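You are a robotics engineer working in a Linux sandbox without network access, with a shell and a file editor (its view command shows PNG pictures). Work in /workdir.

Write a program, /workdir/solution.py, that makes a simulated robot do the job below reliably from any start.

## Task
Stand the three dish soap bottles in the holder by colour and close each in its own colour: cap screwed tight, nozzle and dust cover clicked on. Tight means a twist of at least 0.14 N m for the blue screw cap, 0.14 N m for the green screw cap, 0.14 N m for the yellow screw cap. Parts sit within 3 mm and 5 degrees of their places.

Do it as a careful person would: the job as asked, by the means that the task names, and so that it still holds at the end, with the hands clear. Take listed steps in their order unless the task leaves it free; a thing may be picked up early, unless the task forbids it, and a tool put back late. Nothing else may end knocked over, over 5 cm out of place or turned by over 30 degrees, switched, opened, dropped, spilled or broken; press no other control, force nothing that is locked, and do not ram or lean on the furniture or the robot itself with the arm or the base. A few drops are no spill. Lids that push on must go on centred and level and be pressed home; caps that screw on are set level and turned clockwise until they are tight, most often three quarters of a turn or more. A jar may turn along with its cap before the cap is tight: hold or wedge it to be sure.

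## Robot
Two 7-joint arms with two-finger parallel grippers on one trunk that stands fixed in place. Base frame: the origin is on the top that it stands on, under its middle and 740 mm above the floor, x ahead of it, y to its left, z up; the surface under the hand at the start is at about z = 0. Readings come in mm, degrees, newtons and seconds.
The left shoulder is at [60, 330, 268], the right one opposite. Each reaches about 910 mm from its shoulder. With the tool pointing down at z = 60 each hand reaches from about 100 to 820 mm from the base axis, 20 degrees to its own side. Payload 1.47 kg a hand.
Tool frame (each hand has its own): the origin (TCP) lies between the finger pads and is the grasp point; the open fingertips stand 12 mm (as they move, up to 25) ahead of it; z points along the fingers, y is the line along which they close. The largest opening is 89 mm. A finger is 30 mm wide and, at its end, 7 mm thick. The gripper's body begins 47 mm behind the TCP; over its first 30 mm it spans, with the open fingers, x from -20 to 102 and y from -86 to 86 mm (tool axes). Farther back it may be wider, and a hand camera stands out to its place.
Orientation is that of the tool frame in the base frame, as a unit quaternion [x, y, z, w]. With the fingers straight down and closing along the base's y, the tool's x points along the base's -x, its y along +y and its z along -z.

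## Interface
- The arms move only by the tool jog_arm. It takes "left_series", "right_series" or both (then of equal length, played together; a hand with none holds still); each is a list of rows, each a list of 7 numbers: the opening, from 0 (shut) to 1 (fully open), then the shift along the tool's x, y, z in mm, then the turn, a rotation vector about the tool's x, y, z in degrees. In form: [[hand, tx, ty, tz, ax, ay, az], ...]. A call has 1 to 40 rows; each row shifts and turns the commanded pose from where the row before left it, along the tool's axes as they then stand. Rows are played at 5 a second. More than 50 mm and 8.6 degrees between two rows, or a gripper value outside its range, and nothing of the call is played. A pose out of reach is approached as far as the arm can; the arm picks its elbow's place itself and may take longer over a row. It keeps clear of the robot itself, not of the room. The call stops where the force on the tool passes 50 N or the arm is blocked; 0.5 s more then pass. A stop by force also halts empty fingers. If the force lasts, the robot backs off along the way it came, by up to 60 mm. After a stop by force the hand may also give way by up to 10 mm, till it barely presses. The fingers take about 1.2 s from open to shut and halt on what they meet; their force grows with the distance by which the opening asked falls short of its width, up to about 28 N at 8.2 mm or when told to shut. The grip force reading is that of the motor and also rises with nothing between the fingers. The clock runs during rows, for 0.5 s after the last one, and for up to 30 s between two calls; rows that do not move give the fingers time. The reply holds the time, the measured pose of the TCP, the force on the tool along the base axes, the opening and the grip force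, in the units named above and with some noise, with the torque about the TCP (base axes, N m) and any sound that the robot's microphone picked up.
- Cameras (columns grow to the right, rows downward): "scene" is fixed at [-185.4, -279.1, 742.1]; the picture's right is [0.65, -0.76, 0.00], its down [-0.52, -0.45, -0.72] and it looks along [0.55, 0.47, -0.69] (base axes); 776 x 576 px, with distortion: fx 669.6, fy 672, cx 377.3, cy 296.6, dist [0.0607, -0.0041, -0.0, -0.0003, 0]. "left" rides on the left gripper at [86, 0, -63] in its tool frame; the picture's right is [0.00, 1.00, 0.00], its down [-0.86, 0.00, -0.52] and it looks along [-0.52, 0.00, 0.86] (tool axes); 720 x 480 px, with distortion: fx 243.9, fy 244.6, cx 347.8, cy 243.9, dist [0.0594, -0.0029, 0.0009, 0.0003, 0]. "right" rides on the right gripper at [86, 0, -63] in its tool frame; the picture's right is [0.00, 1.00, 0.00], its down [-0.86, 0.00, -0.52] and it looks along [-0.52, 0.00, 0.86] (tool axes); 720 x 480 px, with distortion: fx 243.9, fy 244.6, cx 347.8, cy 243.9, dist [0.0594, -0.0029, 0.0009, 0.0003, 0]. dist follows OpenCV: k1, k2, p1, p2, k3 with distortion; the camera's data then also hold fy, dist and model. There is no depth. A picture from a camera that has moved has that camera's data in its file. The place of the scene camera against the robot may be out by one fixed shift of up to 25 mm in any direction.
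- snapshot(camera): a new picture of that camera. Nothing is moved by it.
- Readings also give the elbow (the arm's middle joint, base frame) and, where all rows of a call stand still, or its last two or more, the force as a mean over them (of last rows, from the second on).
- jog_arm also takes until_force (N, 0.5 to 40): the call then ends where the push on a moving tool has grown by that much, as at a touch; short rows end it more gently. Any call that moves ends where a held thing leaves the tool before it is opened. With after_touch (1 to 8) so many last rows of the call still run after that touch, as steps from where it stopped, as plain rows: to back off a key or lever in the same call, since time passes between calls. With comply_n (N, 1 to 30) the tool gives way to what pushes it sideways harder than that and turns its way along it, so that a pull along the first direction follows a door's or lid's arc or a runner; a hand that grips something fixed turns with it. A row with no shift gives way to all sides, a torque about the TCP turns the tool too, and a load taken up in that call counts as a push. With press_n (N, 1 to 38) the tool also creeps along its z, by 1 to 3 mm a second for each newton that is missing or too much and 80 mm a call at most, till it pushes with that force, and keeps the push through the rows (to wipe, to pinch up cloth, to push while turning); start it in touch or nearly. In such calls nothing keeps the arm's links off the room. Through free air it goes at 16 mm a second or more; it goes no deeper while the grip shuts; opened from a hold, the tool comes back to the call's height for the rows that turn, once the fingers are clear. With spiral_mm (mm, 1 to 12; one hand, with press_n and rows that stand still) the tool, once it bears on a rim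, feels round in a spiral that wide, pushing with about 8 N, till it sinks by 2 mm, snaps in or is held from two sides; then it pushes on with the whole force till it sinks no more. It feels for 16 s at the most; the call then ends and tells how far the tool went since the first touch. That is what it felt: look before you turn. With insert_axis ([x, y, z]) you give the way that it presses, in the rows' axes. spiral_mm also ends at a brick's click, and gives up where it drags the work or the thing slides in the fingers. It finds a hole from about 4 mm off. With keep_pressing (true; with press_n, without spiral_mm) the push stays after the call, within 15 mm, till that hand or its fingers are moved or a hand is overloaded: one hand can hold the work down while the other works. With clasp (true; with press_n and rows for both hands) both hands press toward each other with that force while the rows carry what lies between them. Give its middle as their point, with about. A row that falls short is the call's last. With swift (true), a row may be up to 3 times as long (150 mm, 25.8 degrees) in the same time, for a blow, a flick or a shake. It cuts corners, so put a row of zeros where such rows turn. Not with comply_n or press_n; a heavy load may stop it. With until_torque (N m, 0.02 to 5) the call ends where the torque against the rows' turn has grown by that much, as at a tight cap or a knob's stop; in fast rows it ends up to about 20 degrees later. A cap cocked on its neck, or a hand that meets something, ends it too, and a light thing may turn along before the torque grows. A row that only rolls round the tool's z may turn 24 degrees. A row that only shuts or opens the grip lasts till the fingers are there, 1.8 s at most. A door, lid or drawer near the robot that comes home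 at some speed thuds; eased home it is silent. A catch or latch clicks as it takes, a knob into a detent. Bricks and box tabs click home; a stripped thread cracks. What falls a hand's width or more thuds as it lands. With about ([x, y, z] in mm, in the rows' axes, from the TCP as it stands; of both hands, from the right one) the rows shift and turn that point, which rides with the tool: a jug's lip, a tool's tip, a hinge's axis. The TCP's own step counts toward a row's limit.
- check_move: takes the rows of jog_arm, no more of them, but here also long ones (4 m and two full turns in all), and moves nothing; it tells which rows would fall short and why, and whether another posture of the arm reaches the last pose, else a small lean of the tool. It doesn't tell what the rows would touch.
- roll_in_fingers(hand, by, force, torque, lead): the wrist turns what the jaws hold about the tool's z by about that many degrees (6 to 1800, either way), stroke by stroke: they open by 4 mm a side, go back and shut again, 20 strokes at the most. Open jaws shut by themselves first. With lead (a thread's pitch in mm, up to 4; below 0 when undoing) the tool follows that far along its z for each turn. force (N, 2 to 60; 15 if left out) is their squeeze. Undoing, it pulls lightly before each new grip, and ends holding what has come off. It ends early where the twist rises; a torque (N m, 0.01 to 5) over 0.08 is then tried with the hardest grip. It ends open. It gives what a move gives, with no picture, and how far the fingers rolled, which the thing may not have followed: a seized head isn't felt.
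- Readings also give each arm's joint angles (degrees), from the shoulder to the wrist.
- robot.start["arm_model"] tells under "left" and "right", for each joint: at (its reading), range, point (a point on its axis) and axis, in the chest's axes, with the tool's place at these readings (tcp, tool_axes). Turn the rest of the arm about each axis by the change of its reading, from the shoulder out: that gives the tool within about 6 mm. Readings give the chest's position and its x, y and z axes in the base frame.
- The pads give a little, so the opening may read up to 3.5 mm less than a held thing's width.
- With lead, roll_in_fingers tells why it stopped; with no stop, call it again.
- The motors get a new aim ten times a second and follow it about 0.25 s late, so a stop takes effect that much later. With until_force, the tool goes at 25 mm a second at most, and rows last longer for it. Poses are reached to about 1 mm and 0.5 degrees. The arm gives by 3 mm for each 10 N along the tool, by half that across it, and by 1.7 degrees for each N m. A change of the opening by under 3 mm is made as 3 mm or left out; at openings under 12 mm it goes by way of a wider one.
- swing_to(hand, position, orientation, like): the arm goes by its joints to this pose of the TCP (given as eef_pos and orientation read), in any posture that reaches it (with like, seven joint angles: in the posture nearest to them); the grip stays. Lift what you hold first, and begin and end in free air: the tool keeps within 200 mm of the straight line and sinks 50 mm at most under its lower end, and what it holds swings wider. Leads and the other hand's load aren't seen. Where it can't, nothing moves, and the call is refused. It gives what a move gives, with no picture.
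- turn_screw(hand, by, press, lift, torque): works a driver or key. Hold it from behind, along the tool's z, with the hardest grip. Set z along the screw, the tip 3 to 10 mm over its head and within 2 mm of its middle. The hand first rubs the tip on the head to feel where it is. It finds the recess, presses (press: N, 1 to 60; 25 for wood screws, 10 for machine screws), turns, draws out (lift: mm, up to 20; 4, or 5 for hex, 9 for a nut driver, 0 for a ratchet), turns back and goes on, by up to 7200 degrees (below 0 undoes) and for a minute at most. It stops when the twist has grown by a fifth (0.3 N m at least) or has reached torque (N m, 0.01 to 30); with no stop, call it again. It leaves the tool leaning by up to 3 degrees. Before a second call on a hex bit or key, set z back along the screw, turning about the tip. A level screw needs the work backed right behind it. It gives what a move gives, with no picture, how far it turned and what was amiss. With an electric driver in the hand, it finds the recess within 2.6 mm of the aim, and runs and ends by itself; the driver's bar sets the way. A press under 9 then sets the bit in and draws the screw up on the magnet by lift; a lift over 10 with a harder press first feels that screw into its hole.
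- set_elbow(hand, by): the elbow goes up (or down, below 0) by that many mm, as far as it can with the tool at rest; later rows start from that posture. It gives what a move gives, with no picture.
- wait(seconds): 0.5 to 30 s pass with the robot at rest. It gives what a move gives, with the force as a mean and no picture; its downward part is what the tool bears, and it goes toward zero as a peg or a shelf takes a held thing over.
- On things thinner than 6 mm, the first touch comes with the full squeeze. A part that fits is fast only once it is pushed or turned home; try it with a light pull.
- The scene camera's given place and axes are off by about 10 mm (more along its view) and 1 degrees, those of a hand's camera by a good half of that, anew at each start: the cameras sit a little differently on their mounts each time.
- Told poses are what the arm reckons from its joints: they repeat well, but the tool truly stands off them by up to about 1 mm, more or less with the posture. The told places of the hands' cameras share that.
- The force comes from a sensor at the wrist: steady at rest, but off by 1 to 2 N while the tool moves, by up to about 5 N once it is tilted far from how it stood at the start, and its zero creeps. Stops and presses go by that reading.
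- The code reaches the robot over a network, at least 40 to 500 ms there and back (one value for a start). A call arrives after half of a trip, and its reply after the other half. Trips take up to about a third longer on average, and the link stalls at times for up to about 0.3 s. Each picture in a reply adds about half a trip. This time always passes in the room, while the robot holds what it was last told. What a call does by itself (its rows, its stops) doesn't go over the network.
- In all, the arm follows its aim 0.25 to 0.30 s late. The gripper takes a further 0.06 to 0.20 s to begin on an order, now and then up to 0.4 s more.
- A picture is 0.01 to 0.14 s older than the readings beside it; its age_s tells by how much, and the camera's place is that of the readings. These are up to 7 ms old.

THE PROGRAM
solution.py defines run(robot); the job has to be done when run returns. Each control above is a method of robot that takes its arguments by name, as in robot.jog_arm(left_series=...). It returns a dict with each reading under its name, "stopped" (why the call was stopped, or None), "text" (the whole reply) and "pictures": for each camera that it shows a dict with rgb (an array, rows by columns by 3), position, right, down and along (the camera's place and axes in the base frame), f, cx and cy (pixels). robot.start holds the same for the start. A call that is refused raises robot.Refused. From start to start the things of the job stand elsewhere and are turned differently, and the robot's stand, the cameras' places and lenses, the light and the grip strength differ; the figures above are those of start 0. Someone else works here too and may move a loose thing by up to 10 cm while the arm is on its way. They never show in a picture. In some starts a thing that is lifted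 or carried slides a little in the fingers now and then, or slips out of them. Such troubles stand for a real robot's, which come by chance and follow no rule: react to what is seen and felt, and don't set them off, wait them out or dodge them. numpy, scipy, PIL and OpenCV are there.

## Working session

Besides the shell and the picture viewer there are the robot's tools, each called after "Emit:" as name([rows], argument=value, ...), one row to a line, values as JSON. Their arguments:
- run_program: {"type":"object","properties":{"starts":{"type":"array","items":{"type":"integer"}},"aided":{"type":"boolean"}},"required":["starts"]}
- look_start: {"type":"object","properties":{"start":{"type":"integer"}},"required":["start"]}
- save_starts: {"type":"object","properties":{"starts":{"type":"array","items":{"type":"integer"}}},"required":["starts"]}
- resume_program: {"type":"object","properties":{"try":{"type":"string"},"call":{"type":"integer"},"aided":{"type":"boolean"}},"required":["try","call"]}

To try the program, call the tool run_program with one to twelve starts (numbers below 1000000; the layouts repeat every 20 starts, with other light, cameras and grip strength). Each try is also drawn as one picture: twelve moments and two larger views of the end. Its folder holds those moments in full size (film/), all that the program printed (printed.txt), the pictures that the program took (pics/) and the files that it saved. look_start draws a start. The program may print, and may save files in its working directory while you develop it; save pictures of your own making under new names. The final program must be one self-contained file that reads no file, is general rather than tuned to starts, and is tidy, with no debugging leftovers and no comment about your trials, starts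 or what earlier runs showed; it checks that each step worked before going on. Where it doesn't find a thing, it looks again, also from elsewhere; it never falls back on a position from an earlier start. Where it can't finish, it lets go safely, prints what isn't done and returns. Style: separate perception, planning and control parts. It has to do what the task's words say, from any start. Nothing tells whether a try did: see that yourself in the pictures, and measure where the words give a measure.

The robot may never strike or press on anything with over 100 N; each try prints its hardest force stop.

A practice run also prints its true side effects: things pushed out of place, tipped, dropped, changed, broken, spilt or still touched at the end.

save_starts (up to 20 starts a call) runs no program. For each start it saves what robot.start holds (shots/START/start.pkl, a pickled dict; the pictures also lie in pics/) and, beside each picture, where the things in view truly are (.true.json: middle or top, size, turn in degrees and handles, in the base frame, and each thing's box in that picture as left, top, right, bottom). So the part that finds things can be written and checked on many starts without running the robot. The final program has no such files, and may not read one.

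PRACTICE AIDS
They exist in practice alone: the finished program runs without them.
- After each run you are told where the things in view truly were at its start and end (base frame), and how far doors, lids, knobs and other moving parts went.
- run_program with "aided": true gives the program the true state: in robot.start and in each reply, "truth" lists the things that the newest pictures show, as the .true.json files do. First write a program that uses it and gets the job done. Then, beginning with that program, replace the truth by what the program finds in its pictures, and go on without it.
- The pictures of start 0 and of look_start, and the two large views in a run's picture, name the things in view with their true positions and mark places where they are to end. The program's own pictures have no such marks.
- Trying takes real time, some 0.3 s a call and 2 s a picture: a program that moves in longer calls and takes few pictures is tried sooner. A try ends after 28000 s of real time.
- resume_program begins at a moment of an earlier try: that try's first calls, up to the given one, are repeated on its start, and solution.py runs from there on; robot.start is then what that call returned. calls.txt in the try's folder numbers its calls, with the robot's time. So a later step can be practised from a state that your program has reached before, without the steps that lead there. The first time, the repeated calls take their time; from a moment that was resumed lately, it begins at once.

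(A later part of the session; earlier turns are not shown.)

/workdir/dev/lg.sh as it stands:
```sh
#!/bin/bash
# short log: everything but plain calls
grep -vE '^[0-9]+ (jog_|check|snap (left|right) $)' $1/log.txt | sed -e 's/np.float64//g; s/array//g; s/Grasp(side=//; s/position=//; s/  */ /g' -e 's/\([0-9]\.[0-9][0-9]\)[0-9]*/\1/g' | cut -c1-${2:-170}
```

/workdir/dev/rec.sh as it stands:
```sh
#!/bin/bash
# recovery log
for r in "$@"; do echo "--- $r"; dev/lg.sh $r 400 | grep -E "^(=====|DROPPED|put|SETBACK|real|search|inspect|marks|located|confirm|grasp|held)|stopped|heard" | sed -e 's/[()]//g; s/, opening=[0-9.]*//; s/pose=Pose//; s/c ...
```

```bash
cd /workdir; python3 dev/margins.py runs/042_*; grep -n -B14 -A28 "the grip missed it" runs/042_start55/log.txt | cut -c1-250
```

```text
042_start52 rec 3.1..11 cal 0.97..0.98 share 0.79..1 shift 0.2..2.8 w -1.1..0.3 top -0.8..0.5 sag -0.5..-0.1 cap 0.73..0.99 roll [531, 531, 541]
       bot 31.7 32.1 32.0 | cap 11.1 11.4 11.3 | noz 3.6 3.2 3.7 | cov 19.0 19.2 18.9
042_start53 rec 3.6..11 cal 0.98..0.98 share 0.74..1 shift 0..2.6 w -1.2..0.3 top 0.3..1.2 sag -0.3..0.3 cap 0.74..1 roll [528, 528, 548]
       bot 31.8 31.9 32.2 | cap 11.2 11.0 10.8 | noz 3.6 3.9 3.7 | cov 19.3 19.0 16.9 0.2 0.0 -0.2 16.8 19.0
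042_start54 rec 3.3..12 cal 0.97..0.98 share 0.7..1 shift 0.14..1.6 w -1.1..0.2 top 0..0.5 sag -0.4..0.1 cap 0.75..1 roll [501, 530, 530]
       bot 32.0 31.9 32.1 | cap 11.1 11.1 11.0 | noz 3.4 3.6 4.1 | cov 19.0 19.0 19.0
042_start55 rec 1.4..12 cal 0.98..0.99 share 0.81..1 shift 0.1..3.8 w -1.2..4.1 top -0.1..0.5 sag -0.3..0.2 cap 0.74..1 roll [529, 530, 526]
       bot 31.7 31.9 7.2 31.8 | cap 11.0 10.9 11.0 | noz 3.4 3.4 3.8 | cov 18.9 18.9 19.0
69-42 check r ['every row is in reach']
70-43 jog_ r 103.7  [325.1, -72.7, 339.9] yaw90.0 F [-0.2, 0.2, 0.2] Tz -0.01 w 88.8 0.0 q [22, -22, 18, 120, 7, 82, 128] 
71-44 swin r 106.0 {'position': [434.1486962704119, -181.35700752049053, 340.0]} [434.8, -182.0, 339.5] yaw134.8 F [-0.2, 0.0, 0.1] Tz -0.01 w 88.8 0.1 q [21, -15, 1, 114, 0, 81, 67] 
72-45 check r ['every row is in reach']
73-46 jog_ r 108.0  [433.5, -181.2, 188.2] yaw134.8 F [0.2, 0.4, 0.4] Tz -0.01 w 61.9 0.1 q [20, -10, 2, 135, 0, 55, 67] 
74-47 snap right 
75-confirm bottle blue sight 1.00 share 1.00 [ 434.1 -181.4   69. ] [-0.8 -1.6  0. ] turned 10.8
76-48 jog_ r 109.7  [433.3, -181.2, 175.6] yaw134.8 F [0.0, 0.3, 0.3] Tz 0.0 w 61.9 0.1 q [20, -9, 2, 136, 0, 53, 67] 
77-49 jog_ r 113.5 {'until_force': 5} [433.8, -181.3, 107.5] yaw134.8 F [-0.2, -0.1, 0.1] Tz 0.0 w 61.9 0.1 q [20, -2, 2, 141, 0, 41, 67] 
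78-50 snap right 
79-confirm bottle blue sight 1.00 share 1.00 [ 434.1 -181.4   69. ] [-1.6 -2.   0. ] turned 8.9
80-51 jog_ r 115.8  [433.7, -181.4, 107.3] yaw134.8 F [-0.4, 0.0, 0.6] Tz -0.01 w 40.3 27.9 q [20, -2, 2, 141, 0, 41, 67] 
81-held [  0.4   0.  107.3] 36.206814224644205 40.3
82-52 jog_ r 117.4  [433.7, -181.4, 107.3] yaw134.8 F [-0.1, 0.3, -0.1] Tz 0.0 w 61.5 0.0 q [20, -2, 2, 141, 0, 41, 67] 
83:SETBACK blue bottle the grip missed it
84-===== blue bottle
85-53 check r ['every row is in reach']
86-54 jog_ r 119.8  [434.0, -180.9, 340.0] yaw134.8 F [-0.2, 0.0, 0.0] Tz 0.0 w 61.5 0.1 q [22, -15, 0, 114, 0, 81, 67] 
87-55 swin r 121.8 {'position': [380.0, -230.0, 340.0]} [379.8, -230.2, 339.7] yaw-179.9 F [0.0, 0.3, 0.0] Tz 0.0 w 61.5 0.1 q [17, -28, 0, 125, 0, 83, 17] 
88-56 jog_ r 123.5  [380.0, -230.1, 339.8] yaw180.0 F [0.0, 0.3, -0.1] Tz 0.0 w 88.8 0.1 q [17, -28, 0, 125, 0, 83, 17] 
89-57 snap right 
90-58 swin r 125.8 {'position': [230.0, -110.0, 340.0]} [229.2, -109.9, 339.3] yaw180.0 F [0.1, 0.2, 0.1] Tz 0.0 w 88.8 0.1 q [53, -39, 0, 132, 0, 87, 53] 
91-59 snap right 
92-60 swin r 130.8 {'position': [300.0, -90.0, 340.0]} [299.6, -89.8, 340.3] yaw-0.1 F [-0.1, 0.1, 0.3] Tz -0.01 w 88.8 0.1 q [46, -27, 0, 124, 0, 83, -135] 
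93-61 snap right 
94-search 1.76 (array([ 432.1, -182.8,   69. ]), array([0., 0., 1.]))
95-gone []
96-located ('bottle', 'blue') [ 432.1 -182.8   69. ] tilt 0 dir 0 true ([434.0, -181.0, 69.0], 0, -55.0)
97-grasp Grasp(side='right', pose=Pose(position=array([ 432.1, -182.8,  108. ]), yaw=np.float64(307.2352369431226), lean=0), opening=np.float64(61.99999999999999), clearance=np.float64(84.9272357595841), cost=np.float64(1.233762478128743))
98-62 swin r 135.8 {'position': [432.0840464053773, -182.78982549130333, 340.0]} [432.3, -182.7, 339.8] yaw-53.0 F [-0.3, -0.1, 0.2] Tz -0.01 w 88.8 0.0 q [22, -15, 0, 114, 0, 81, -105] 
99-63 check r ['every row is in reach']
100-64 jog_ r 137.8  [431.7, -182.9, 187.9] yaw-52.8 F [-0.2, 0.2, 0.5] Tz 0.0 w 61.5 0.1 q [22, -11, 0, 135, 0, 55, -105] 
101-65 snap right 
102-confirm bottle blue sight 1.00 share 1.00 [ 432.1 -182.8   69. ] [-0.2  1.6  0. ] turned 1.2
103-66 jog_ r 139.5  [431.9, -182.8, 175.7] yaw-52.8 F [-0.2, -0.1, 0.1] Tz -0.01 w 61.5 0.1 q [22, -10, 0, 136, 0, 53, -105] 
104-67 jog_ r 143.3 {'until_force': 5} [431.9, -182.8, 106.9] yaw-52.8 F [0.0, 0.3, 0.3] Tz -0.01 w 61.5 0.0 q [22, -2, 0, 142, 0, 41, -105] 
105-68 snap right 
106-confirm bottle blue sight 1.00 share 1.00 [ 432.1 -182.8   69. ] [-0.1  2.   0. ] turned 2.0
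107-69 jog_ r 145.8  [432.2, -182.6, 107.4] yaw-52.8 F [-0.1, 0.2, 0.7] Tz -0.01 w 35.9 27.6 q [22, -2, 0, 141, 0, 41, -105] 
108-held [  0.3   0.  107.4] 36.19911643179887 35.9
109-70 check r ['every row is in reach']
110-71 jog_ r 154.8  [338.4, 82.9, 160.9] yaw-89.8 F [-0.2, 0.2, -1.9] Tz 0.0 w 35.9 27.8 q [38, 10, 19, 117, -4, 54, -31] 
111-72 jog_ r 156.0  [338.6, 83.1, 154.9] yaw-89.9 F [-0.2, 0.2, -2.0] Tz 0.0 w 35.9 27.6 q [38, 11, 18, 117, -4, 53, -31] 
```

Emit:
run_program(starts=[56,57,58,59], aided=true)

```text
start 56: the program ran to its end; ended at 877 s after 356 calls; force stops 0; side effects: none; picture: runs/043_start56/film.png
truly, at the start (base frame, mm): blue dish soap bottle middle [254.0, -236.0, 69.0], turned 78.0 degrees; green dish soap bottle middle [355.0, 209.0, 69.0], turned 125.0 degrees; yellow dish soap bottle middle [410.0, 311.0, 69.0], turned -87.0 degrees; blue screw cap middle [222.0, 288.0, 18.0], turned -97.0 degrees; blue nozzle middle [169.0, -112.0, 9.0], turned 9.0 degrees; blue dust cover middle [226.0, 114.0, 13.0], turned 75.0 degrees; green screw cap middle [238.0, -97.0, 18.0], turned 133.0 degrees; green nozzle middle [195.0, 159.0, 9.0], turned -17.0 degrees; green dust cover middle [155.0, 29.0, 13.0], turned -134.0 degrees; yellow screw cap middle [265.0, 195.0, 18.0], turned -33.0 degrees; yellow nozzle middle [237.0, 4.0, 9.0], turned -122.0 degrees; yellow dust cover middle [101.0, 76.0, 13.0], turned 116.0 degrees; leaflet middle [556.0, 84.0, 133.0], turned -89.0 degrees; pump barrel middle [360.0, -335.0, 42.0], turned -90.0 degrees; ball cage middle [270.0, -335.0, 9.0], turned -90.0 degrees; gasket middle [337.0, -425.0, 19.0], turned -90.0 degrees
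truly, at the end (base frame, mm): blue dish soap bottle middle [340.0, 85.0, 77.0], turned 92.0 degrees; green dish soap bottle middle [340.0, 0.0, 77.0], turned 90.0 degrees; yellow dish soap bottle middle [340.0, -85.0, 77.0], turned -90.0 degrees; blue screw cap middle [340.0, 85.0, 148.0], turned 15.0 degrees; blue dust cover middle [340.0, 85.0, 161.0], turned 117.0 degrees; green screw cap middle [340.0, 0.0, 148.0], turned -77.0 degrees; green dust cover middle [340.0, 0.0, 161.0], turned -53.0 degrees; yellow screw cap middle [340.0, -85.0, 148.0], turned 77.0 degrees; yellow dust cover middle [340.0, -85.0, 161.0], turned 121.0 degrees; leaflet middle [569.0, -590.0, 133.0], turned -90.0 degrees; piston middle [360.0, -660.0, 38.0], turned -90.0 degrees; gasket middle [337.0, -425.0, 19.0], turned -90.0 degrees; valve ball middle [275.0, -425.0, 19.0], turned -90.0 degrees; pump barrel middle [360.0, -335.0, 42.0], turned -90.0 degrees
All three bottles are closed.

start 57: the program ran to its end; ended at 989 s after 400 calls; force stops 0; side effects: none; picture: runs/043_start57/film.png
truly, at the start (base frame, mm): blue dish soap bottle middle [404.0, -245.0, 69.0], turned 160.0 degrees; green dish soap bottle middle [307.0, 258.0, 69.0], turned 41.0 degrees; yellow dish soap bottle middle [389.0, 262.0, 69.0], turned -6.0 degrees; blue screw cap middle [332.0, 325.0, 18.0], turned -168.0 degrees; blue nozzle middle [243.0, -105.0, 9.0], turned -63.0 degrees; blue dust cover middle [264.0, 100.0, 13.0], turned -101.0 degrees; green screw cap middle [292.0, -276.0, 18.0], turned -16.0 degrees; green nozzle middle [211.0, 37.0, 9.0], turned -153.0 degrees; green dust cover middle [409.0, -72.0, 13.0], turned -106.0 degrees; yellow screw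 cap middle [254.0, 152.0, 18.0], turned -12.0 degrees; yellow nozzle middle [224.0, -47.0, 9.0], turned 172.0 degrees; yellow dust cover middle [189.0, 209.0, 13.0], turned 178.0 degrees; leaflet middle [556.0, 76.0, 133.0], turned -95.0 degrees; pump barrel middle [360.0, -335.0, 42.0], turned -90.0 degrees; ball cage middle [270.0, -335.0, 9.0], turned -90.0 degrees; gasket middle [337.0, -425.0, 19.0], turned -90.0 degrees
truly, at the end (base frame, mm): blue dish soap bottle middle [340.0, 85.0, 77.0], turned -90.0 degrees; green dish soap bottle middle [340.0, 0.0, 77.0], turned 90.0 degrees; yellow dish soap bottle middle [339.0, -85.0, 77.0], turned 90.0 degrees; blue screw cap middle [340.0, 85.0, 148.0], turned 32.0 degrees; blue dust cover middle [340.0, 85.0, 161.0], turned 168.0 degrees; green screw cap middle [340.0, 0.0, 148.0], turned 169.0 degrees; green dust cover middle [340.0, 0.0, 161.0], turned -38.0 degrees; yellow screw cap middle [339.0, -85.0, 148.0], turned 140.0 degrees; yellow dust cover middle [339.0, -85.0, 161.0], turned -64.0 degrees; leaflet middle [569.0, -590.0, 133.0], turned -90.0 degrees; piston middle [360.0, -660.0, 38.0], turned -90.0 degrees; gasket middle [337.0, -425.0, 19.0], turned -90.0 degrees; valve ball middle [275.0, -425.0, 19.0], turned -90.0 degrees; pump barrel middle [360.0, -335.0, 42.0], turned -90.0 degrees
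All three bottles are closed.

start 58: the program ran to its end; ended at 936 s after 379 calls; force stops 0; side effects: none; picture: runs/043_start58/film.png
truly, at the start (base frame, mm): blue dish soap bottle middle [403.0, -222.0, 69.0], turned 128.0 degrees; green dish soap bottle middle [378.0, 221.0, 69.0], turned -98.0 degrees; yellow dish soap bottle middle [315.0, 290.0, 69.0], turned -88.0 degrees; blue screw cap middle [62.0, 211.0, 18.0], turned -164.0 degrees; blue nozzle middle [241.0, -147.0, 9.0], turned 179.0 degrees; blue dust cover middle [153.0, -1.0, 13.0], turned -149.0 degrees; green screw cap middle [271.0, -243.0, 18.0], turned 94.0 degrees; green nozzle middle [214.0, 160.0, 9.0], turned -160.0 degrees; green dust cover middle [254.0, 24.0, 13.0], turned -67.0 degrees; yellow screw cap middle [255.0, 95.0, 18.0], turned -54.0 degrees; yellow nozzle middle [206.0, 26.0, 9.0], turned 109.0 degrees; yellow dust cover middle [250.0, 271.0, 13.0], turned 38.0 degrees; pump barrel middle [360.0, -335.0, 42.0], turned -90.0 degrees; ball cage middle [270.0, -335.0, 9.0], turned -90.0 degrees; gasket middle [337.0, -425.0, 19.0], turned -90.0 degrees; leaflet middle [576.0, 7.0, 133.0], turned -91.0 degrees
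truly, at the end (base frame, mm): blue dish soap bottle middle [340.0, 85.0, 77.0], turned -91.0 degrees; green dish soap bottle middle [340.0, 0.0, 77.0], turned -90.0 degrees; yellow dish soap bottle middle [340.0, -85.0, 77.0], turned -91.0 degrees; blue screw cap middle [340.0, 85.0, 148.0], turned 10.0 degrees; blue dust cover middle [340.0, 85.0, 161.0], turned -59.0 degrees; green screw cap middle [340.0, 0.0, 148.0], turned -86.0 degrees; green nozzle middle [340.0, 0.0, 161.0], turned -129.0 degrees; green dust cover middle [340.0, 0.0, 161.0], turned -60.0 degrees; yellow screw cap middle [340.0, -85.0, 148.0], turned -145.0 degrees; yellow nozzle middle [340.0, -85.0, 161.0], turned 178.0 degrees; yellow dust cover middle [340.0, -85.0, 161.0], turned -13.0 degrees; leaflet middle [569.0, -590.0, 133.0], turned -90.0 degrees; piston middle [360.0, -660.0, 38.0], turned -90.0 degrees; gasket middle [337.0, -425.0, 19.0], turned -90.0 degrees; valve ball middle [275.0, -425.0, 19.0], turned -90.0 degrees; pump barrel middle [360.0, -335.0, 42.0], turned -90.0 degrees
green dust cover: it isn't where it was
All three bottles are closed.

start 59: the program ran to its end; ended at 994 s after 360 calls; force stops 0; side effects: none; picture: runs/043_start59/film.png
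truly, at the start (base frame, mm): blue dish soap bottle middle [503.0, -157.0, 69.0], turned 69.0 degrees; green dish soap bottle middle [336.0, 201.0, 69.0], turned -85.0 degrees; yellow dish soap bottle middle [359.0, 316.0, 69.0], turned 7.0 degrees; blue screw cap middle [264.0, 312.0, 18.0], turned 149.0 degrees; blue nozzle middle [233.0, -200.0, 9.0], turned 16.0 degrees; blue dust cover middle [265.0, -16.0, 13.0], turned -72.0 degrees; green screw cap middle [286.0, -205.0, 18.0], turned 146.0 degrees; green nozzle middle [209.0, 74.0, 9.0], turned -128.0 degrees; green dust cover middle [165.0, 9.0, 13.0], turned -74.0 degrees; yellow screw cap middle [218.0, 183.0, 18.0], turned 121.0 degrees; yellow nozzle middle [159.0, -38.0, 9.0], turned -7.0 degrees; yellow dust cover middle [169.0, 301.0, 13.0], turned 175.0 degrees; leaflet middle [538.0, 116.0, 133.0], turned -95.0 degrees; pump barrel middle [360.0, -335.0, 42.0], turned -90.0 degrees; ball cage middle [270.0, -335.0, 9.0], turned -90.0 degrees; gasket middle [337.0, -425.0, 19.0], turned -90.0 degrees
truly, at the end (base frame, mm): blue dish soap bottle middle [339.0, 85.0, 77.0], turned -90.0 degrees; green dish soap bottle middle [340.0, 0.0, 77.0], turned 90.0 degrees; yellow dish soap bottle middle [340.0, -86.0, 77.0], turned -90.0 degrees; blue screw cap middle [339.0, 85.0, 148.0], turned 107.0 degrees; blue dust cover middle [339.0, 85.0, 161.0], turned 18.0 degrees; green screw cap middle [340.0, 0.0, 148.0], turned 25.0 degrees; green dust cover middle [340.0, 0.0, 161.0], turned -143.0 degrees; yellow screw cap middle [340.0, -86.0, 148.0], turned -19.0 degrees; yellow nozzle middle [340.0, -86.0, 161.0], turned -7.0 degrees; yellow dust cover middle [340.0, -86.0, 161.0], turned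 80.0 degrees; leaflet middle [569.0, -590.0, 133.0], turned -90.0 degrees; piston middle [360.0, -660.0, 38.0], turned -90.0 degrees; gasket middle [337.0, -425.0, 19.0], turned -90.0 degrees; valve ball middle [275.0, -425.0, 19.0], turned -90.0 degrees; pump barrel middle [360.0, -335.0, 42.0], turned -90.0 degrees
blue screw cap: it isn't where it was
blue screw cap: the left arm refused: it found no way there; nothing moved
All three bottles are closed.
```

```bash
cd /workdir; python3 dev/margins.py runs/043_*; grep -n -B32 -A24 "refused" runs/043_start59/log.txt | sed -e 's/np.float64//g; s/array//g; s/  */ /g' -e 's/\([0-9]\.[0-9][0-9]\)[0-9]*/\1/g' | cut -c1-230
```

```text
043_start56 rec 2.7..14 cal 0.98..0.99 share 0.68..1 shift 0.1..1.6 w -0.7..0.4 top 0.7..1.3 sag -0.2..0.5 cap 0.73..1 roll [530, 529, 533]
       bot 31.7 31.5 5.8 3.9 2.4 4.8 31.7 | cap 11.3 11.1 10.6 | noz 3.4 3.5 3.8 | cov 19.2 18.7 19.0
043_start57 rec 0.3..14 cal 0.98..0.98 share 0.69..1 shift 0.14..2.3 w -1.1..0.3 top -0.6..1.1 sag -0.4..0.1 cap 0.73..0.97 roll [545, 507, 527]
       bot 31.8 24.7 28.1 | cap 11.7 10.9 11.3 | noz 2.2 3.4 3.6 1.3 3.6 | cov 19.0 18.9 19.2
043_start58 rec 3.7..14 cal 0.98..1 share 0.74..1 shift 0.1..2.2 w -1.1..0.3 top 0.2..1 sag -0.4..0.4 cap 0.74..0.97 roll [500, 542, 523]
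       bot 31.9 31.8 31.9 | cap 11.1 10.8 11.3 | noz 3.6 3.6 4.0 | cov 19.1 18.9 18.8
043_start59 rec 3.9..14 cal 0.98..0.98 share 0.73..1 shift 0..2.7 w -1.2..0.2 top 0.3..0.8 sag -0.6..0.2 cap 0.76..0.99 roll [507, 507, 527]
       bot 31.8 31.8 32.0 | cap 10.9 10.9 11.1 | noz 2.6 3.5 3.4 | cov 19.3 18.9 18.6
157-confirm cap blue sight 1.00 share 0.00 [263.7 310.9 18. ] [0. 0. 0.] turned 0.0
158-SETBACK blue screw cap it isn't where it was
159-===== blue screw cap
160-109 check l ['every row is in reach']
161-110 jog_ l 271.8 [294.0, 307.7, 340.2] yaw130.0 F [-0.1, 0.3, 0.2] Tz 0.01 w 48.3 0.1 q [16, -34, 0, 128, -11, 102, -34] 
162-111 swin l 273.9 {'position': [380.0, 230.0, 340.0]} [379.9, 230.3, 339.8] yaw-179.8 F [-0.2, 0.6, 0.2] Tz -0.01 w 48.3 0.0 q [16, -28, 1, 125, 0, 83, 17] 
163-112 jog_ l 275.8 [379.9, 230.3, 339.9] yaw-179.9 F [0.0, 0.7, 0.2] Tz -0.01 w 88.5 0.0 q [16, -28, 1, 125, 0, 83, 17] 
164-113 snap left 
165-114 swin l 278.2 {'position': [230.0, 110.0, 340.0]} [230.0, 110.0, 339.4] yaw-179.9 F [-0.3, 0.2, 0.2] Tz 0.0 w 88.5 0.1 q [53, -39, 0, 132, 0, 87, 53] 
166-115 snap left 
167-116 swin l 283.6 {'position': [300.0, 90.0, 340.0]} [300.3, 89.7, 339.9] yaw0.3 F [-0.1, 0.2, 0.0] Tz 0.0 w 88.5 0.0 q [45, -27, 0, 124, 0, 83, -135] 
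168-117 snap left 
169-search 1.52 (([199.7, 237.7, 18. ]), ([0., 0., 1.]))
170-grasp Grasp(side='left', pose=Pose(position=([251.7, 207.7, 128. ]), yaw=150, lean=0), opening=88.8, clearance=(46.07), cost=(6.91))
171-118 swin l 289.9 {'position': [260.69, 207.73, 340.0]} [260.8, 207.7, 340.1] yaw149.9 F [0.0, -0.1, 0.2] Tz 0.0 w 88.5 0.1 q [30, -48, 1, 137, 1, 91, 0] 
172-119 check l ['every row is in reach']
173-120 jog_ l 292.5 [251.1, 208.3, 128.5] yaw149.7 F [0.1, 0.6, 0.3] Tz -0.01 w 88.5 0.0 q [30, -46, 2, 171, 2, 55, 0] 
174-121 snap left 
175-grasp Grasp(side='left', pose=Pose(position=([184.1, 179.8, 128. ]), yaw=(434.90), lean=0), opening=88.8, clearance=(80.58), cost=(7.56))
176-122 check l ['every row is in reach']
177-123 jog_ l 295.9 [260.1, 208.0, 340.1] yaw149.7 F [-0.1, 0.4, 0.2] Tz -0.01 w 88.5 0.1 q [30, -48, 1, 137, 1, 91, 0] 
178-124 swin l 298.3 {'position': [240.74, 179.80, 340.0]} [240.5, 180.1, 339.7] yaw74.9 F [-0.2, 0.6, 0.0] Tz 0.0 w 88.5 0.0 q [40, -48, 0, 137, 0, 91, -65] 
179-125 check l ['every row is in reach']
180-126 jog_ l 300.9 [183.6, 180.0, 127.7] yaw75.0 F [-0.1, 0.4, 0.4] Tz 0.0 w 88.5 0.1 q [45, -58, 7, 176, 6, 62, -59] 
181-127 snap left 
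182-inspect 1.97 (([199.5, 238.2, 18. ]), ([0., 0., 1.]))
183-gone []
184-located ('cap', 'blue') [199.5 238.2 18. ] tilt 0 dir 0 true ([199.0, 239.0, 18.0], 0, 157.0)
185-grasp Grasp(side='right', pose=Pose(position=([199.5, 238.2, 29.3]), yaw=140, lean=0), opening=(48.88), clearance=(19.48), cost=(6.81))
186-128 check l ['every row is in reach']
187-129 jog_ l 312.1 [240.3, 179.9, 340.3] yaw75.0 F [0.3, 0.2, 0.0] Tz -0.02 w 88.5 0.0 q [40, -48, 0, 137, 0, 91, -65] 
188-130 swin l 315.6 {'position': [380.0, 620.0, 380.0]} [380.4, 619.9, 379.9] yaw-180.0 F [0.3, 0.2, 0.4] Tz 0.0 w 88.5 0.2 q [-40, -8, -2, 101, 0, 87, -42] 
189:SETBACK blue screw cap the left arm refused: it found no way there; nothing moved
190-===== blue screw cap
191-grasp Grasp(side='right', pose=Pose(position=([199.5, 238.2, 29.3]), yaw=140, lean=0), opening=(48.88), clearance=(19.48), cost=(6.81))
192-131 swin l 326.0 {'position': [380.0, 620.0, 380.0]} [380.4, 619.8, 379.9] yaw-180.0 F [0.3, 0.3, 0.5] Tz 0.0 w 88.5 0.1 q [-40, -8, -2, 101, 0, 87, -42] 
193-132 swin l 330.5 {'position': [380.0, 620.0, 380.0]} [380.2, 619.7, 379.6] yaw179.8 F [0.3, 0.3, 0.2] Tz -0.01 w 88.5 0.1 q [122, 9, -166, 101, 2, 87, -44] 
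194-133 swin r 334.1 {'position': [328.16, -190.89, 340.0]} [328.5, -191.2, 339.9] yaw160.0 F [-0.2, 0.1, 0.0] Tz 0.0 w 0.0 23.2 q [26, -34, 1, 129, 1, 85, 46] 
195-134 swin r 336.8 {'position': [276.33, 238.21, 340.0]} [276.4, 238.2, 339.5] yaw140.2 F [-0.2, -0.1, 0.1] Tz 0.0 w 0.0 22.1 q [68, 30, 1, 57, -1, 93, 109] 
196-135 check r ['every row is in reach']
197-136 jog_ r 339.5 [199.9, 238.1, 86.0] yaw140.1 F [-0.6, 0.1, 0.3] Tz 0.0 w 48.3 0.0 q [73, 31, 3, 99, -2, 50, 117] 
198-137 snap right 
199-confirm cap blue sight 1.00 share 1.00 [199.5 238.2 18. ] [-0.2 -1.3 0. ] turned 0.0
200-138 jog_ r 341.5 [199.8, 236.5, 74.2] yaw140.1 F [-0.1, -0.1, 0.1] Tz 0.0 w 48.3 0.0 q [73, 32, 3, 100, -2, 49, 117] 
201-139 jog_ r 344.4 {'until_force': 5} [199.5, 236.6, 29.9] yaw140.1 F [-0.4, -0.1, 0.2] Tz 0.01 w 48.3 0.1 q [73, 36, 3, 100, -2, 43, 118] 
202-140 snap right 
203-confirm cap blue sight 1.00 share 0.92 [199.3 236.9 18. ] [0. 0.1 0. ] turned 0.0
204-141 jog_ r 347.1 [199.4, 236.6, 29.8] yaw140.1 F [-0.2, 0.0, 0.4] Tz 0.0 w 30.3 27.4 q [73, 36, 3, 100, -2, 43, 118] 
205-held [-0.3 0. 29.8] 30.88 30.3
206-142 check r ['every row is in reach']
207-143 jog_ r 356.9 [308.6, 82.8, 197.8] yaw-90.1 F [-0.5, 0.1, 0.0] Tz -0.01 w 30.3 27.6 q [47, 4, 12, 117, -1, 58, -30] 
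208-144 jog_ r 358.6 [340.7, 82.9, 197.9] yaw-90.1 F [-0.4, 0.2, 0.0] Tz 0.0 w 30.3 28.2 q [45, 7, 11, 114, -2, 59, -33] 
209-145 jog_ r 360.2 [340.4, 82.8, 184.1] yaw-90.1 F [-0.3, 0.2, 0.1] Tz 0.0 w 30.3 27.8 q [45, 8, 11, 115, -2, 57, -33] 
210-146 jog_ r 363.6 {'until_force': 3} [340.4, 83.3, 164.9] yaw-90.1 F [-0.4, 0.3, 0.7] Tz 0.0 w 30.3 27.2 q [45, 10, 11, 116, -2, 54, -32] ['stopped in row 12 (right hand): the force on the tool changed by as much as was asked']
211-tap cap [0. 0.] depth 10.9 off [0.5 0.2]
212-147 roll r 403.6 {'by': 720, 'force': 25, 'torque': 0.2, 'lead': 3} [339.8, 84.9, 159.3] yaw142.9 F [-0.4, 0.0, 0.5] Tz 0.01 w 45.9 0.2 q [45, 10, 11, 116, -2, 54, 94] ['fingers rolled: 507.0', 'strokes: 5', 'stopped: the twis
213-148 jog_ r 405.0 [339.8, 84.9, 204.0] yaw142.9 F [-0.6, -0.2, 0.1] Tz 0.0 w 45.9 0.1 q [45, 7, 12, 112, -1, 61, 94] 
```

Emit:
run_program(starts=[5060,7321,12342,90763], aided=true)

```text
start 5060: the program ran to its end; ended at 1127 s after 437 calls; force stops 0; side effects: none; picture: runs/044_start5060/film.png
truly, at the start (base frame, mm): blue dish soap bottle middle [261.0, -121.0, 69.0], turned -115.0 degrees; green dish soap bottle middle [413.0, 267.0, 69.0], turned 55.0 degrees; yellow dish soap bottle middle [382.0, 373.0, 69.0], turned -43.0 degrees; blue screw cap middle [311.0, 326.0, 18.0], turned -68.0 degrees; blue nozzle middle [165.0, -101.0, 9.0], turned 86.0 degrees; blue dust cover middle [155.0, 150.0, 13.0], turned -84.0 degrees; green screw cap middle [431.0, -169.0, 18.0], turned -109.0 degrees; green nozzle middle [90.0, 109.0, 9.0], turned 19.0 degrees; green dust cover middle [226.0, 80.0, 13.0], turned 13.0 degrees; yellow screw cap middle [313.0, 198.0, 18.0], turned -101.0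 degrees; yellow nozzle middle [289.0, -46.0, 9.0], turned -115.0 degrees; yellow dust cover middle [253.0, 180.0, 13.0], turned -158.0 degrees; leaflet middle [617.0, 144.0, 133.0], turned -86.0 degrees; pump barrel middle [410.0, -285.0, 42.0], turned -90.0 degrees; ball cage middle [320.0, -285.0, 9.0], turned -90.0 degrees; gasket middle [387.0, -375.0, 19.0], turned -90.0 degrees
truly, at the end (base frame, mm): blue dish soap bottle middle [390.0, 136.0, 77.0], turned -90.0 degrees; green dish soap bottle middle [390.0, 50.0, 77.0], turned -90.0 degrees; yellow dish soap bottle middle [390.0, -34.0, 77.0], turned -90.0 degrees; blue screw cap middle [390.0, 136.0, 148.0], turned 33.0 degrees; blue dust cover middle [390.0, 136.0, 161.0], turned -44.0 degrees; green screw cap middle [390.0, 50.0, 148.0], turned 127.0 degrees; green nozzle middle [390.0, 50.0, 161.0], turned 49.0 degrees; green dust cover middle [390.0, 50.0, 161.0], turned 52.0 degrees; yellow screw cap middle [390.0, -34.0, 148.0], turned 9.0 degrees; yellow dust cover middle [390.0, -34.0, 161.0], turned -118.0 degrees; piston middle [410.0, -610.0, 38.0], turned -90.0 degrees; leaflet middle [619.0, -540.0, 133.0], turned -90.0 degrees; gasket middle [387.0, -375.0, 19.0], turned -90.0 degrees; valve ball middle [325.0, -375.0, 19.0], turned -90.0 degrees
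blue bottle: it slipped out of the fingers
green bottle: it slipped out of the fingers
green bottle: it slipped out of the fingers
green bottle: it isn't where it was
All three bottles are closed.

start 7321: the program ran to its end; ended at 1232 s after 523 calls; force stops 0; side effects: none; picture: runs/044_start7321/film.png
truly, at the start (base frame, mm): blue dish soap bottle middle [330.0, -245.0, 69.0], turned -89.0 degrees; green dish soap bottle middle [382.0, 242.0, 69.0], turned -156.0 degrees; yellow dish soap bottle middle [417.0, 341.0, 69.0], turned -161.0 degrees; blue screw cap middle [207.0, 314.0, 18.0], turned 151.0 degrees; blue nozzle middle [249.0, -75.0, 9.0], turned -99.0 degrees; blue dust cover middle [241.0, 122.0, 13.0], turned -144.0 degrees; green screw cap middle [400.0, -181.0, 18.0], turned 3.0 degrees; green nozzle middle [126.0, 31.0, 9.0], turned -171.0 degrees; green dust cover middle [264.0, -12.0, 13.0], turned -174.0 degrees; yellow screw cap middle [309.0, 212.0, 18.0], turned -69.0 degrees; yellow nozzle middle [235.0, -133.0, 9.0], turned -176.0 degrees; yellow dust cover middle [234.0, 246.0, 13.0], turned 158.0 degrees; leaflet middle [553.0, -37.0, 133.0], turned -89.0 degrees; pump barrel middle [360.0, -335.0, 42.0], turned -90.0 degrees; ball cage middle [270.0, -335.0, 9.0], turned -90.0 degrees; gasket middle [337.0, -425.0, 19.0], turned -90.0 degrees
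truly, at the end (base frame, mm): blue dish soap bottle middle [340.0, 85.0, 77.0], turned -89.0 degrees; green dish soap bottle middle [340.0, -1.0, 77.0], turned 90.0 degrees; yellow dish soap bottle middle [340.0, -85.0, 77.0], turned -89.0 degrees; blue screw cap middle [340.0, 85.0, 148.0], turned -101.0 degrees; blue dust cover middle [340.0, 85.0, 161.0], turned -154.0 degrees; green screw cap middle [340.0, -1.0, 148.0], turned 94.0 degrees; green dust cover middle [340.0, -1.0, 161.0], turned -84.0 degrees; yellow screw cap middle [340.0, -85.0, 148.0], turned 67.0 degrees; yellow nozzle middle [340.0, -85.0, 161.0], turned 146.0 degrees; yellow dust cover middle [340.0, -85.0, 161.0], turned -20.0 degrees; leaflet middle [569.0, -590.0, 133.0], turned -90.0 degrees; piston middle [360.0, -660.0, 38.0], turned -90.0 degrees; gasket middle [337.0, -425.0, 19.0], turned -90.0 degrees; valve ball middle [275.0, -425.0, 19.0], turned -90.0 degrees; pump barrel middle [360.0, -335.0, 42.0], turned -90.0 degrees
yellow bottle: it slipped out of the fingers
yellow bottle: it isn't where it was
yellow bottle: it slipped out of the fingers
yellow dust cover: it slipped out of the fingers
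All three bottles are closed.

start 12342: the program ran to its end; ended at 957 s after 384 calls; force stops 0; side effects: none; picture: runs/044_start12342/film.png
truly, at the start (base frame, mm): blue dish soap bottle middle [349.0, -120.0, 69.0], turned 119.0 degrees; green dish soap bottle middle [344.0, 210.0, 69.0], turned -45.0 degrees; yellow dish soap bottle middle [292.0, 295.0, 69.0], turned -130.0 degrees; blue screw cap middle [190.0, 354.0, 18.0], turned -93.0 degrees; blue nozzle middle [72.0, -123.0, 9.0], turned -18.0 degrees; blue dust cover middle [181.0, 141.0, 13.0], turned -128.0 degrees; green screw cap middle [173.0, -46.0, 18.0], turned -105.0 degrees; green nozzle middle [100.0, 123.0, 9.0], turned -1.0 degrees; green dust cover middle [121.0, 49.0, 13.0], turned -8.0 degrees; yellow screw cap middle [184.0, 201.0, 18.0], turned -33.0 degrees; yellow nozzle middle [163.0, 30.0, 9.0], turned 3.0 degrees; yellow dust cover middle [34.0, 180.0, 13.0], turned -173.0 degrees; leaflet middle [506.0, 67.0, 133.0], turned -87.0 degrees; pump barrel middle [310.0, -285.0, 42.0], turned -90.0 degrees; ball cage middle [220.0, -285.0, 9.0], turned -90.0 degrees
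truly, at the end (base frame, mm): blue dish soap bottle middle [289.0, 135.0, 77.0], turned 90.0 degrees; green dish soap bottle middle [290.0, 50.0, 77.0], turned 91.0 degrees; yellow dish soap bottle middle [291.0, -36.0, 77.0], turned 90.0 degrees; blue screw cap middle [289.0, 135.0, 148.0], turned 38.0 degrees; blue dust cover middle [289.0, 135.0, 161.0], turned -88.0 degrees; green screw cap middle [290.0, 50.0, 148.0], turned -13.0 degrees; green dust cover middle [290.0, 50.0, 161.0], turned -118.0 degrees; yellow screw cap middle [291.0, -36.0, 148.0], turned -57.0 degrees; yellow nozzle middle [291.0, -36.0, 161.0], turned 132.0 degrees; yellow dust cover middle [291.0, -36.0, 161.0], turned 147.0 degrees; leaflet middle [519.0, -540.0, 133.0], turned -90.0 degrees; piston middle [310.0, -610.0, 38.0], turned -90.0 degrees; gasket middle [287.0, -375.0, 19.0], turned -90.0 degrees
green screw cap: it isn't where it was
All three bottles are closed.

start 90763: the program ran to its end; ended at 910 s after 357 calls; force stops 0; side effects: none; picture: runs/044_start90763/film.png
truly, at the start (base frame, mm): blue dish soap bottle middle [391.0, -188.0, 69.0], turned 40.0 degrees; green dish soap bottle middle [429.0, 157.0, 69.0], turned 101.0 degrees; yellow dish soap bottle middle [389.0, 251.0, 69.0], turned 170.0 degrees; blue screw cap middle [364.0, 326.0, 18.0], turned -153.0 degrees; blue nozzle middle [235.0, -265.0, 9.0], turned -166.0 degrees; blue dust cover middle [156.0, -17.0, 13.0], turned -150.0 degrees; green screw cap middle [263.0, -133.0, 18.0], turned -92.0 degrees; green nozzle middle [262.0, 230.0, 9.0], turned -56.0 degrees; green dust cover middle [257.0, 78.0, 13.0], turned -49.0 degrees; yellow screw cap middle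 [283.0, 168.0, 18.0], turned -113.0 degrees; yellow nozzle middle [265.0, -10.0, 9.0], turned -90.0 degrees; yellow dust cover middle [328.0, 227.0, 13.0], turned -170.0 degrees; leaflet middle [573.0, 40.0, 133.0], turned -91.0 degrees; pump barrel middle [360.0, -335.0, 42.0], turned -90.0 degrees; ball cage middle [270.0, -335.0, 9.0], turned -90.0 degrees; gasket middle [337.0, -425.0, 19.0], turned -90.0 degrees
truly, at the end (base frame, mm): blue dish soap bottle middle [340.0, 85.0, 77.0], turned 89.0 degrees; green dish soap bottle middle [340.0, 0.0, 77.0], turned -90.0 degrees; yellow dish soap bottle middle [340.0, -85.0, 77.0], turned -90.0 degrees; blue screw cap middle [340.0, 85.0, 148.0], turned 45.0 degrees; blue dust cover middle [340.0, 85.0, 161.0], turned -59.0 degrees; green dust cover middle [340.0, 0.0, 161.0], turned -139.0 degrees; yellow screw cap middle [340.0, -85.0, 148.0], turned -133.0 degrees; yellow nozzle middle [340.0, -85.0, 161.0], turned -180.0 degrees; yellow dust cover middle [340.0, -85.0, 161.0], turned 139.0 degrees; leaflet middle [569.0, -590.0, 133.0], turned -90.0 degrees; piston middle [360.0, -660.0, 38.0], turned -90.0 degrees; gasket middle [337.0, -425.0, 19.0], turned -90.0 degrees; valve ball middle [275.0, -425.0, 19.0], turned -90.0 degrees; pump barrel middle [360.0, -335.0, 42.0], turned -90.0 degrees
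green nozzle: it isn't where it was
All three bottles are closed.
```

```bash
cd /workdir; python3 dev/margins.py runs/044_*; W=170 dev/rec.sh runs/044_start5060 runs/044_start7321 | head -110
```

```text
044_start12342 rec 6.3..13 cal 0.97..0.98 share 0.75..1 shift 0.1..2.3 w -0.7..0.4 top -0.2..0.3 sag -0.2..0.1 cap 0.75..1 roll [489, 529, 516]
       bot 32.0 32.0 32.2 | cap 11.2 11.3 11.0 | noz 3.8 3.8 3.8 | cov 19.0 19.1 19.0
044_start5060 rec 4.2..9 cal 0.97..0.98 share 0.75..1 shift 0.1..2.1 w -1.2..0.4 top -0.1..1.2 sag -0.1..0.4 cap 0.74..1 roll [543, 515, 515]
       bot 32.2 32.0 26.9 | cap 11.1 10.7 11.3 | noz 3.8 3.7 4.1 | cov 18.9 19.0 19.2
044_start7321 rec 1.9..12 cal 0.99..0.99 share 0.78..1 shift 0..2.5 w -1.1..0.3 top 0.1..1.2 sag -0.2..2.3 cap 0.75..0.99 roll [505, 528, 522]
       bot 32.2 29.0 34.7 | cap 10.9 11.0 11.0 | noz 3.7 3.1 3.5 | cov 19.0 19.1 18.7
044_start90763 rec 5.6..14 cal 0.97..0.98 share 0.68..1 shift 0.1..2 w -0.8..0.3 top 0..0.8 sag -0.3..0.1 cap 0.76..1 roll [528, 543, 538]
       bot 31.6 32.1 32.2 | cap 11.3 10.9 11.0 | noz 3.9 3.6 3.7 | cov 18.8 18.9 19.0
--- runs/044_start5060
===== blue bottle
grasp 'right', [ 261.5, -119.8, 108. ], y245.23, l0, gap 86.06, c 0.86
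confirm bottle blue sight 1.00 share 1.00 [ 261.5 -119.8 69. ] [1.2 1.1 0. ] turned 1.6
confirm bottle blue sight 1.00 share 1.00 [ 261.5 -119.8 69. ] [1.8 1. 0. ] turned 2.4
held [ -0.3 0. 107.5] 36.06 36.0
SETBACK blue bottle it slipped out of the fingers
===== blue bottle
search 1.29 [449.1, 0.1, 69. ], [0., 0., 1.]
located 'bottle', 'blue' [449.1 0.1 69. ] tilt 0 dir 0 true [448.0, -2.0, 69.0], 0, -90.0
grasp 'right', [449.1, 0.1, 108. ], y266.32, l0, gap 47.85, c 14.42
confirm bottle blue sight 1.00 share 0.93 [449.1 0.1 69. ] [-0.5 0.8 0. ] turned 1.9
confirm bottle blue sight 1.00 share 0.99 [449.1 0.1 69. ] [-1.3 0.6 0. ] turned 1.3
held [ -0.3 0. 107.7] 36.15 36.0
===== green bottle
grasp 'left', [412.1, 266.1, 108. ], y52.07, l0, gap 26.77, c 1.52
confirm bottle green sight 1.00 share 1.00 [412.1 266.1 69. ] [ 0.2 -1.1 0. ] turned 1.8
confirm bottle green sight 1.00 share 1.00 [412.1 266.1 69. ] [-0.2 -0.9 0. ] turned 0.1
held [ -0.2 0. 107.9] 36.19 36.0
SETBACK green bottle it slipped out of the fingers
===== green bottle
search 0.72 [427.2, 235.9, 69. ], [0., 0., 1.]
search 0.68 [429.2, 237.2, 69. ], [0., 0., 1.]
search 3.18 [428.2, 235.8, 69. ], [0., 0., 1.]
located 'bottle', 'green' [428.2 235.8 69. ] tilt 0 dir 0 true [429.0, 236.0, 69.0], 0, 71.0
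grasp 'left', [428.2, 235.8, 108. ], y248.78, l0, gap 56.98, c 8.87
confirm bottle green sight 1.00 share 1.00 [428.2 235.8 69. ] [0.1 0.9 0. ] turned 1.3
confirm bottle green sight 1.00 share 1.00 [428.2 235.8 69. ] [0.3 1.2 0. ] turned 0.2
held [ 0.4 0. 107.6] 35.99 36.0
SETBACK green bottle it slipped out of the fingers
===== green bottle
search 2.0 [448.6, 140.7, 69. ], [0., 0., 1.]
located 'bottle', 'green' [448.6 140.7 69. ] tilt 0 dir 0 true [449.0, 140.0, 69.0], 0, -90.0
grasp 'left', [448.6, 140.7, 105.3], y362.90, l0, gap 6.28, c 40.36
confirm bottle green sight 1.00 share 0.49 [448.6 140.7 69. ] [-2.1 -1. 0. ] turned 1.6
SETBACK green bottle it isn't where it was
===== green bottle
search 3.17 [448.5, 140.1, 69. ], [0., 0., 1.]
located 'bottle', 'green' [448.5 140.1 69. ] tilt 0 dir 0 true [449.0, 140.0, 69.0], 0, -90.0
grasp 'left', [448.5, 140.1, 105.3], y182.72, l0, gap 22.85, c 63.87
confirm bottle green sight 1.00 share 0.83 [448.5 140.1 69. ] [ 0.8 -0.3 0. ] turned 0.9
confirm bottle green sight 1.00 share 0.96 [448.5 140.1 69. ] [ 1. -0.4 0. ] turned 1.0
held [ 0.1 0. 105.8] 56.37 56.8
--- runs/044_start7321
===== yellow bottle
grasp 'left', [417.3, 342. , 108. ], y21.43, l0, gap 100.0, c 32.37
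confirm bottle yellow sight 1.00 share 1.00 [417.3 342. 69. ] [ 0.2 -1.2 0. ] turned 4.8
confirm bottle yellow sight 1.00 share 1.00 [417.3 342. 69. ] [-0.7 -0.2 0. ] turned 0.5
held [ 0.1 0. 107.6] 36.43 36.0
SETBACK yellow bottle it slipped out of the fingers
===== yellow bottle
search 0.62 [416.8, 25.6, 69. ], [0., 0., 1.]
search 1.22 [400., 29., 69.], [0., 0., 1.]
located 'bottle', 'yellow' [400. 29. 69.] tilt 0 dir 0 true [400.0, 30.0, 69.0], 0, -90.0
grasp 'right', [400. , 29. , 105.3], y359.91, l0, gap 6.28, c 56.75
confirm bottle yellow sight 1.00 share 0.70 [400. 29. 69.] [10.1 2.4 0. ] turned 3.3
SETBACK yellow bottle it isn't where it was
===== yellow bottle
search 1.29 [399.8, 29. , 69. ], [0., 0., 1.]
located 'bottle', 'yellow' [399.8 29. 69. ] tilt 0 dir 0 true [400.0, 30.0, 69.0], 0, -90.0
grasp 'left', [399.8, 29. , 105.3], y180.22, l0, gap 24.12, c 70.85
confirm bottle yellow sight 1.00 share 0.95 [399.8 29. 69. ] [2.2 1. 0. ] turned 1.9
confirm bottle yellow sight 1.00 share 0.94 [399.8 29. 69. ] [2. 1. 0.] turned 0.9
held [ -0. 0. 105.5] 56.60 56.0
SETBACK yellow bottle it slipped out of the fingers
===== yellow bottle
search 1.41 [471.2, -79.8, 18. ], [1., 0., 0.]
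marks [100. 100. 100. 100. 100.]
marks [0. 0. 0. 0. 0.]
located 'bottle', 'yellow' [455.2 -77.7 57.8] tilt 45 dir 7 true [456.0, -78.0, 60.0], 46, -84.0
grasp 'left', [460.6, -77. , 74.6], y6.98, l-15, gap 36.56, c 145.27
confirm bottle yellow sight 1.00 share 0.93 [455.2 -77.7 57.8] [-0.6 -0.1 0. ] turned 0.5
held [69.9 0. 49.2] 56.21 56.0
putting 0 cost 11
put Pose[ 272.4, -177.9, 85.2], y345, l-60.0 strain 1
search 9.17 [ 279.4, -180.7, 69. ], [0., 0., 1.]
located 'bottle', 'yellow' [ 279.4 -180.7 69. ] tilt 0 dir 0 true [279.0, -180.0, 69.0], 0, -105.0
grasp 'right', [ 279.4, -180.7, 108. ], y255.41, l0, gap 63.93, c 1.24
confirm bottle yellow sight 1.00 share 1.00 [ 279.4 -180.7 69. ] [-0.5 0.8 0. ] turned 1.4
confirm bottle yellow sight 1.00 share 1.00 [ 279.4 -180.7 69. ] [-0.5 0.9 0. ] turned 2.5
held [ 0.5 0. 107.9] 35.99 36.0
===== yellow dust cover
grasp 'right', [233.3, 246.3, 32.1], y230, l0, gap 86.39, c 27.47
confirm cover yellow sight 1.00 share 0.99 [233.3 246.3 12.5] [-0.1 -0.7 0. ] turned 0.0
confirm cover yellow sight 1.00 share 0.98 [233.3 245.6 12.5] [ 0.1 -0.2 0. ] turned 0.0
held [-0. 0. 32.2] 25.94 24.8
SETBACK yellow dust cover it slipped out of the fingers
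===== yellow dust cover
search 1.71 [314.8, 176.5, 12.5], [0., 0., 1.]
grasp 'left', [347.3, 195.3, 77.5], y210, l0, gap 19.49, c 4.19
grasp 'left', [304.5, 212.6, 77.5], y-74.08, l0, gap 54.85, c 5.85
inspect 2.0 [315.5, 177.5, 12.5], [0., 0., 1.]
marks []
marks [0. 1.]
located 'cover', 'yellow' [315.5 177.5 12.5] tilt 0 dir 0 true [315.0, 177.0, 13.0], 0, 156.0
grasp 'left', [315.5, 177.5, 32.1], y270, l0, gap 16.90, c 2.30
confirm cover yellow sight 1.00 share 0.99 [315.5 177.5 12.5] [-0.3 0.3 0. ] turned 0.0
confirm cover yellow sight 1.00 share 0.98 [315.2 177.7 12.5] [ 0. -0. 0.] turned 0.0
held [-0.3 0. 31.5] 26.07 25.2
```

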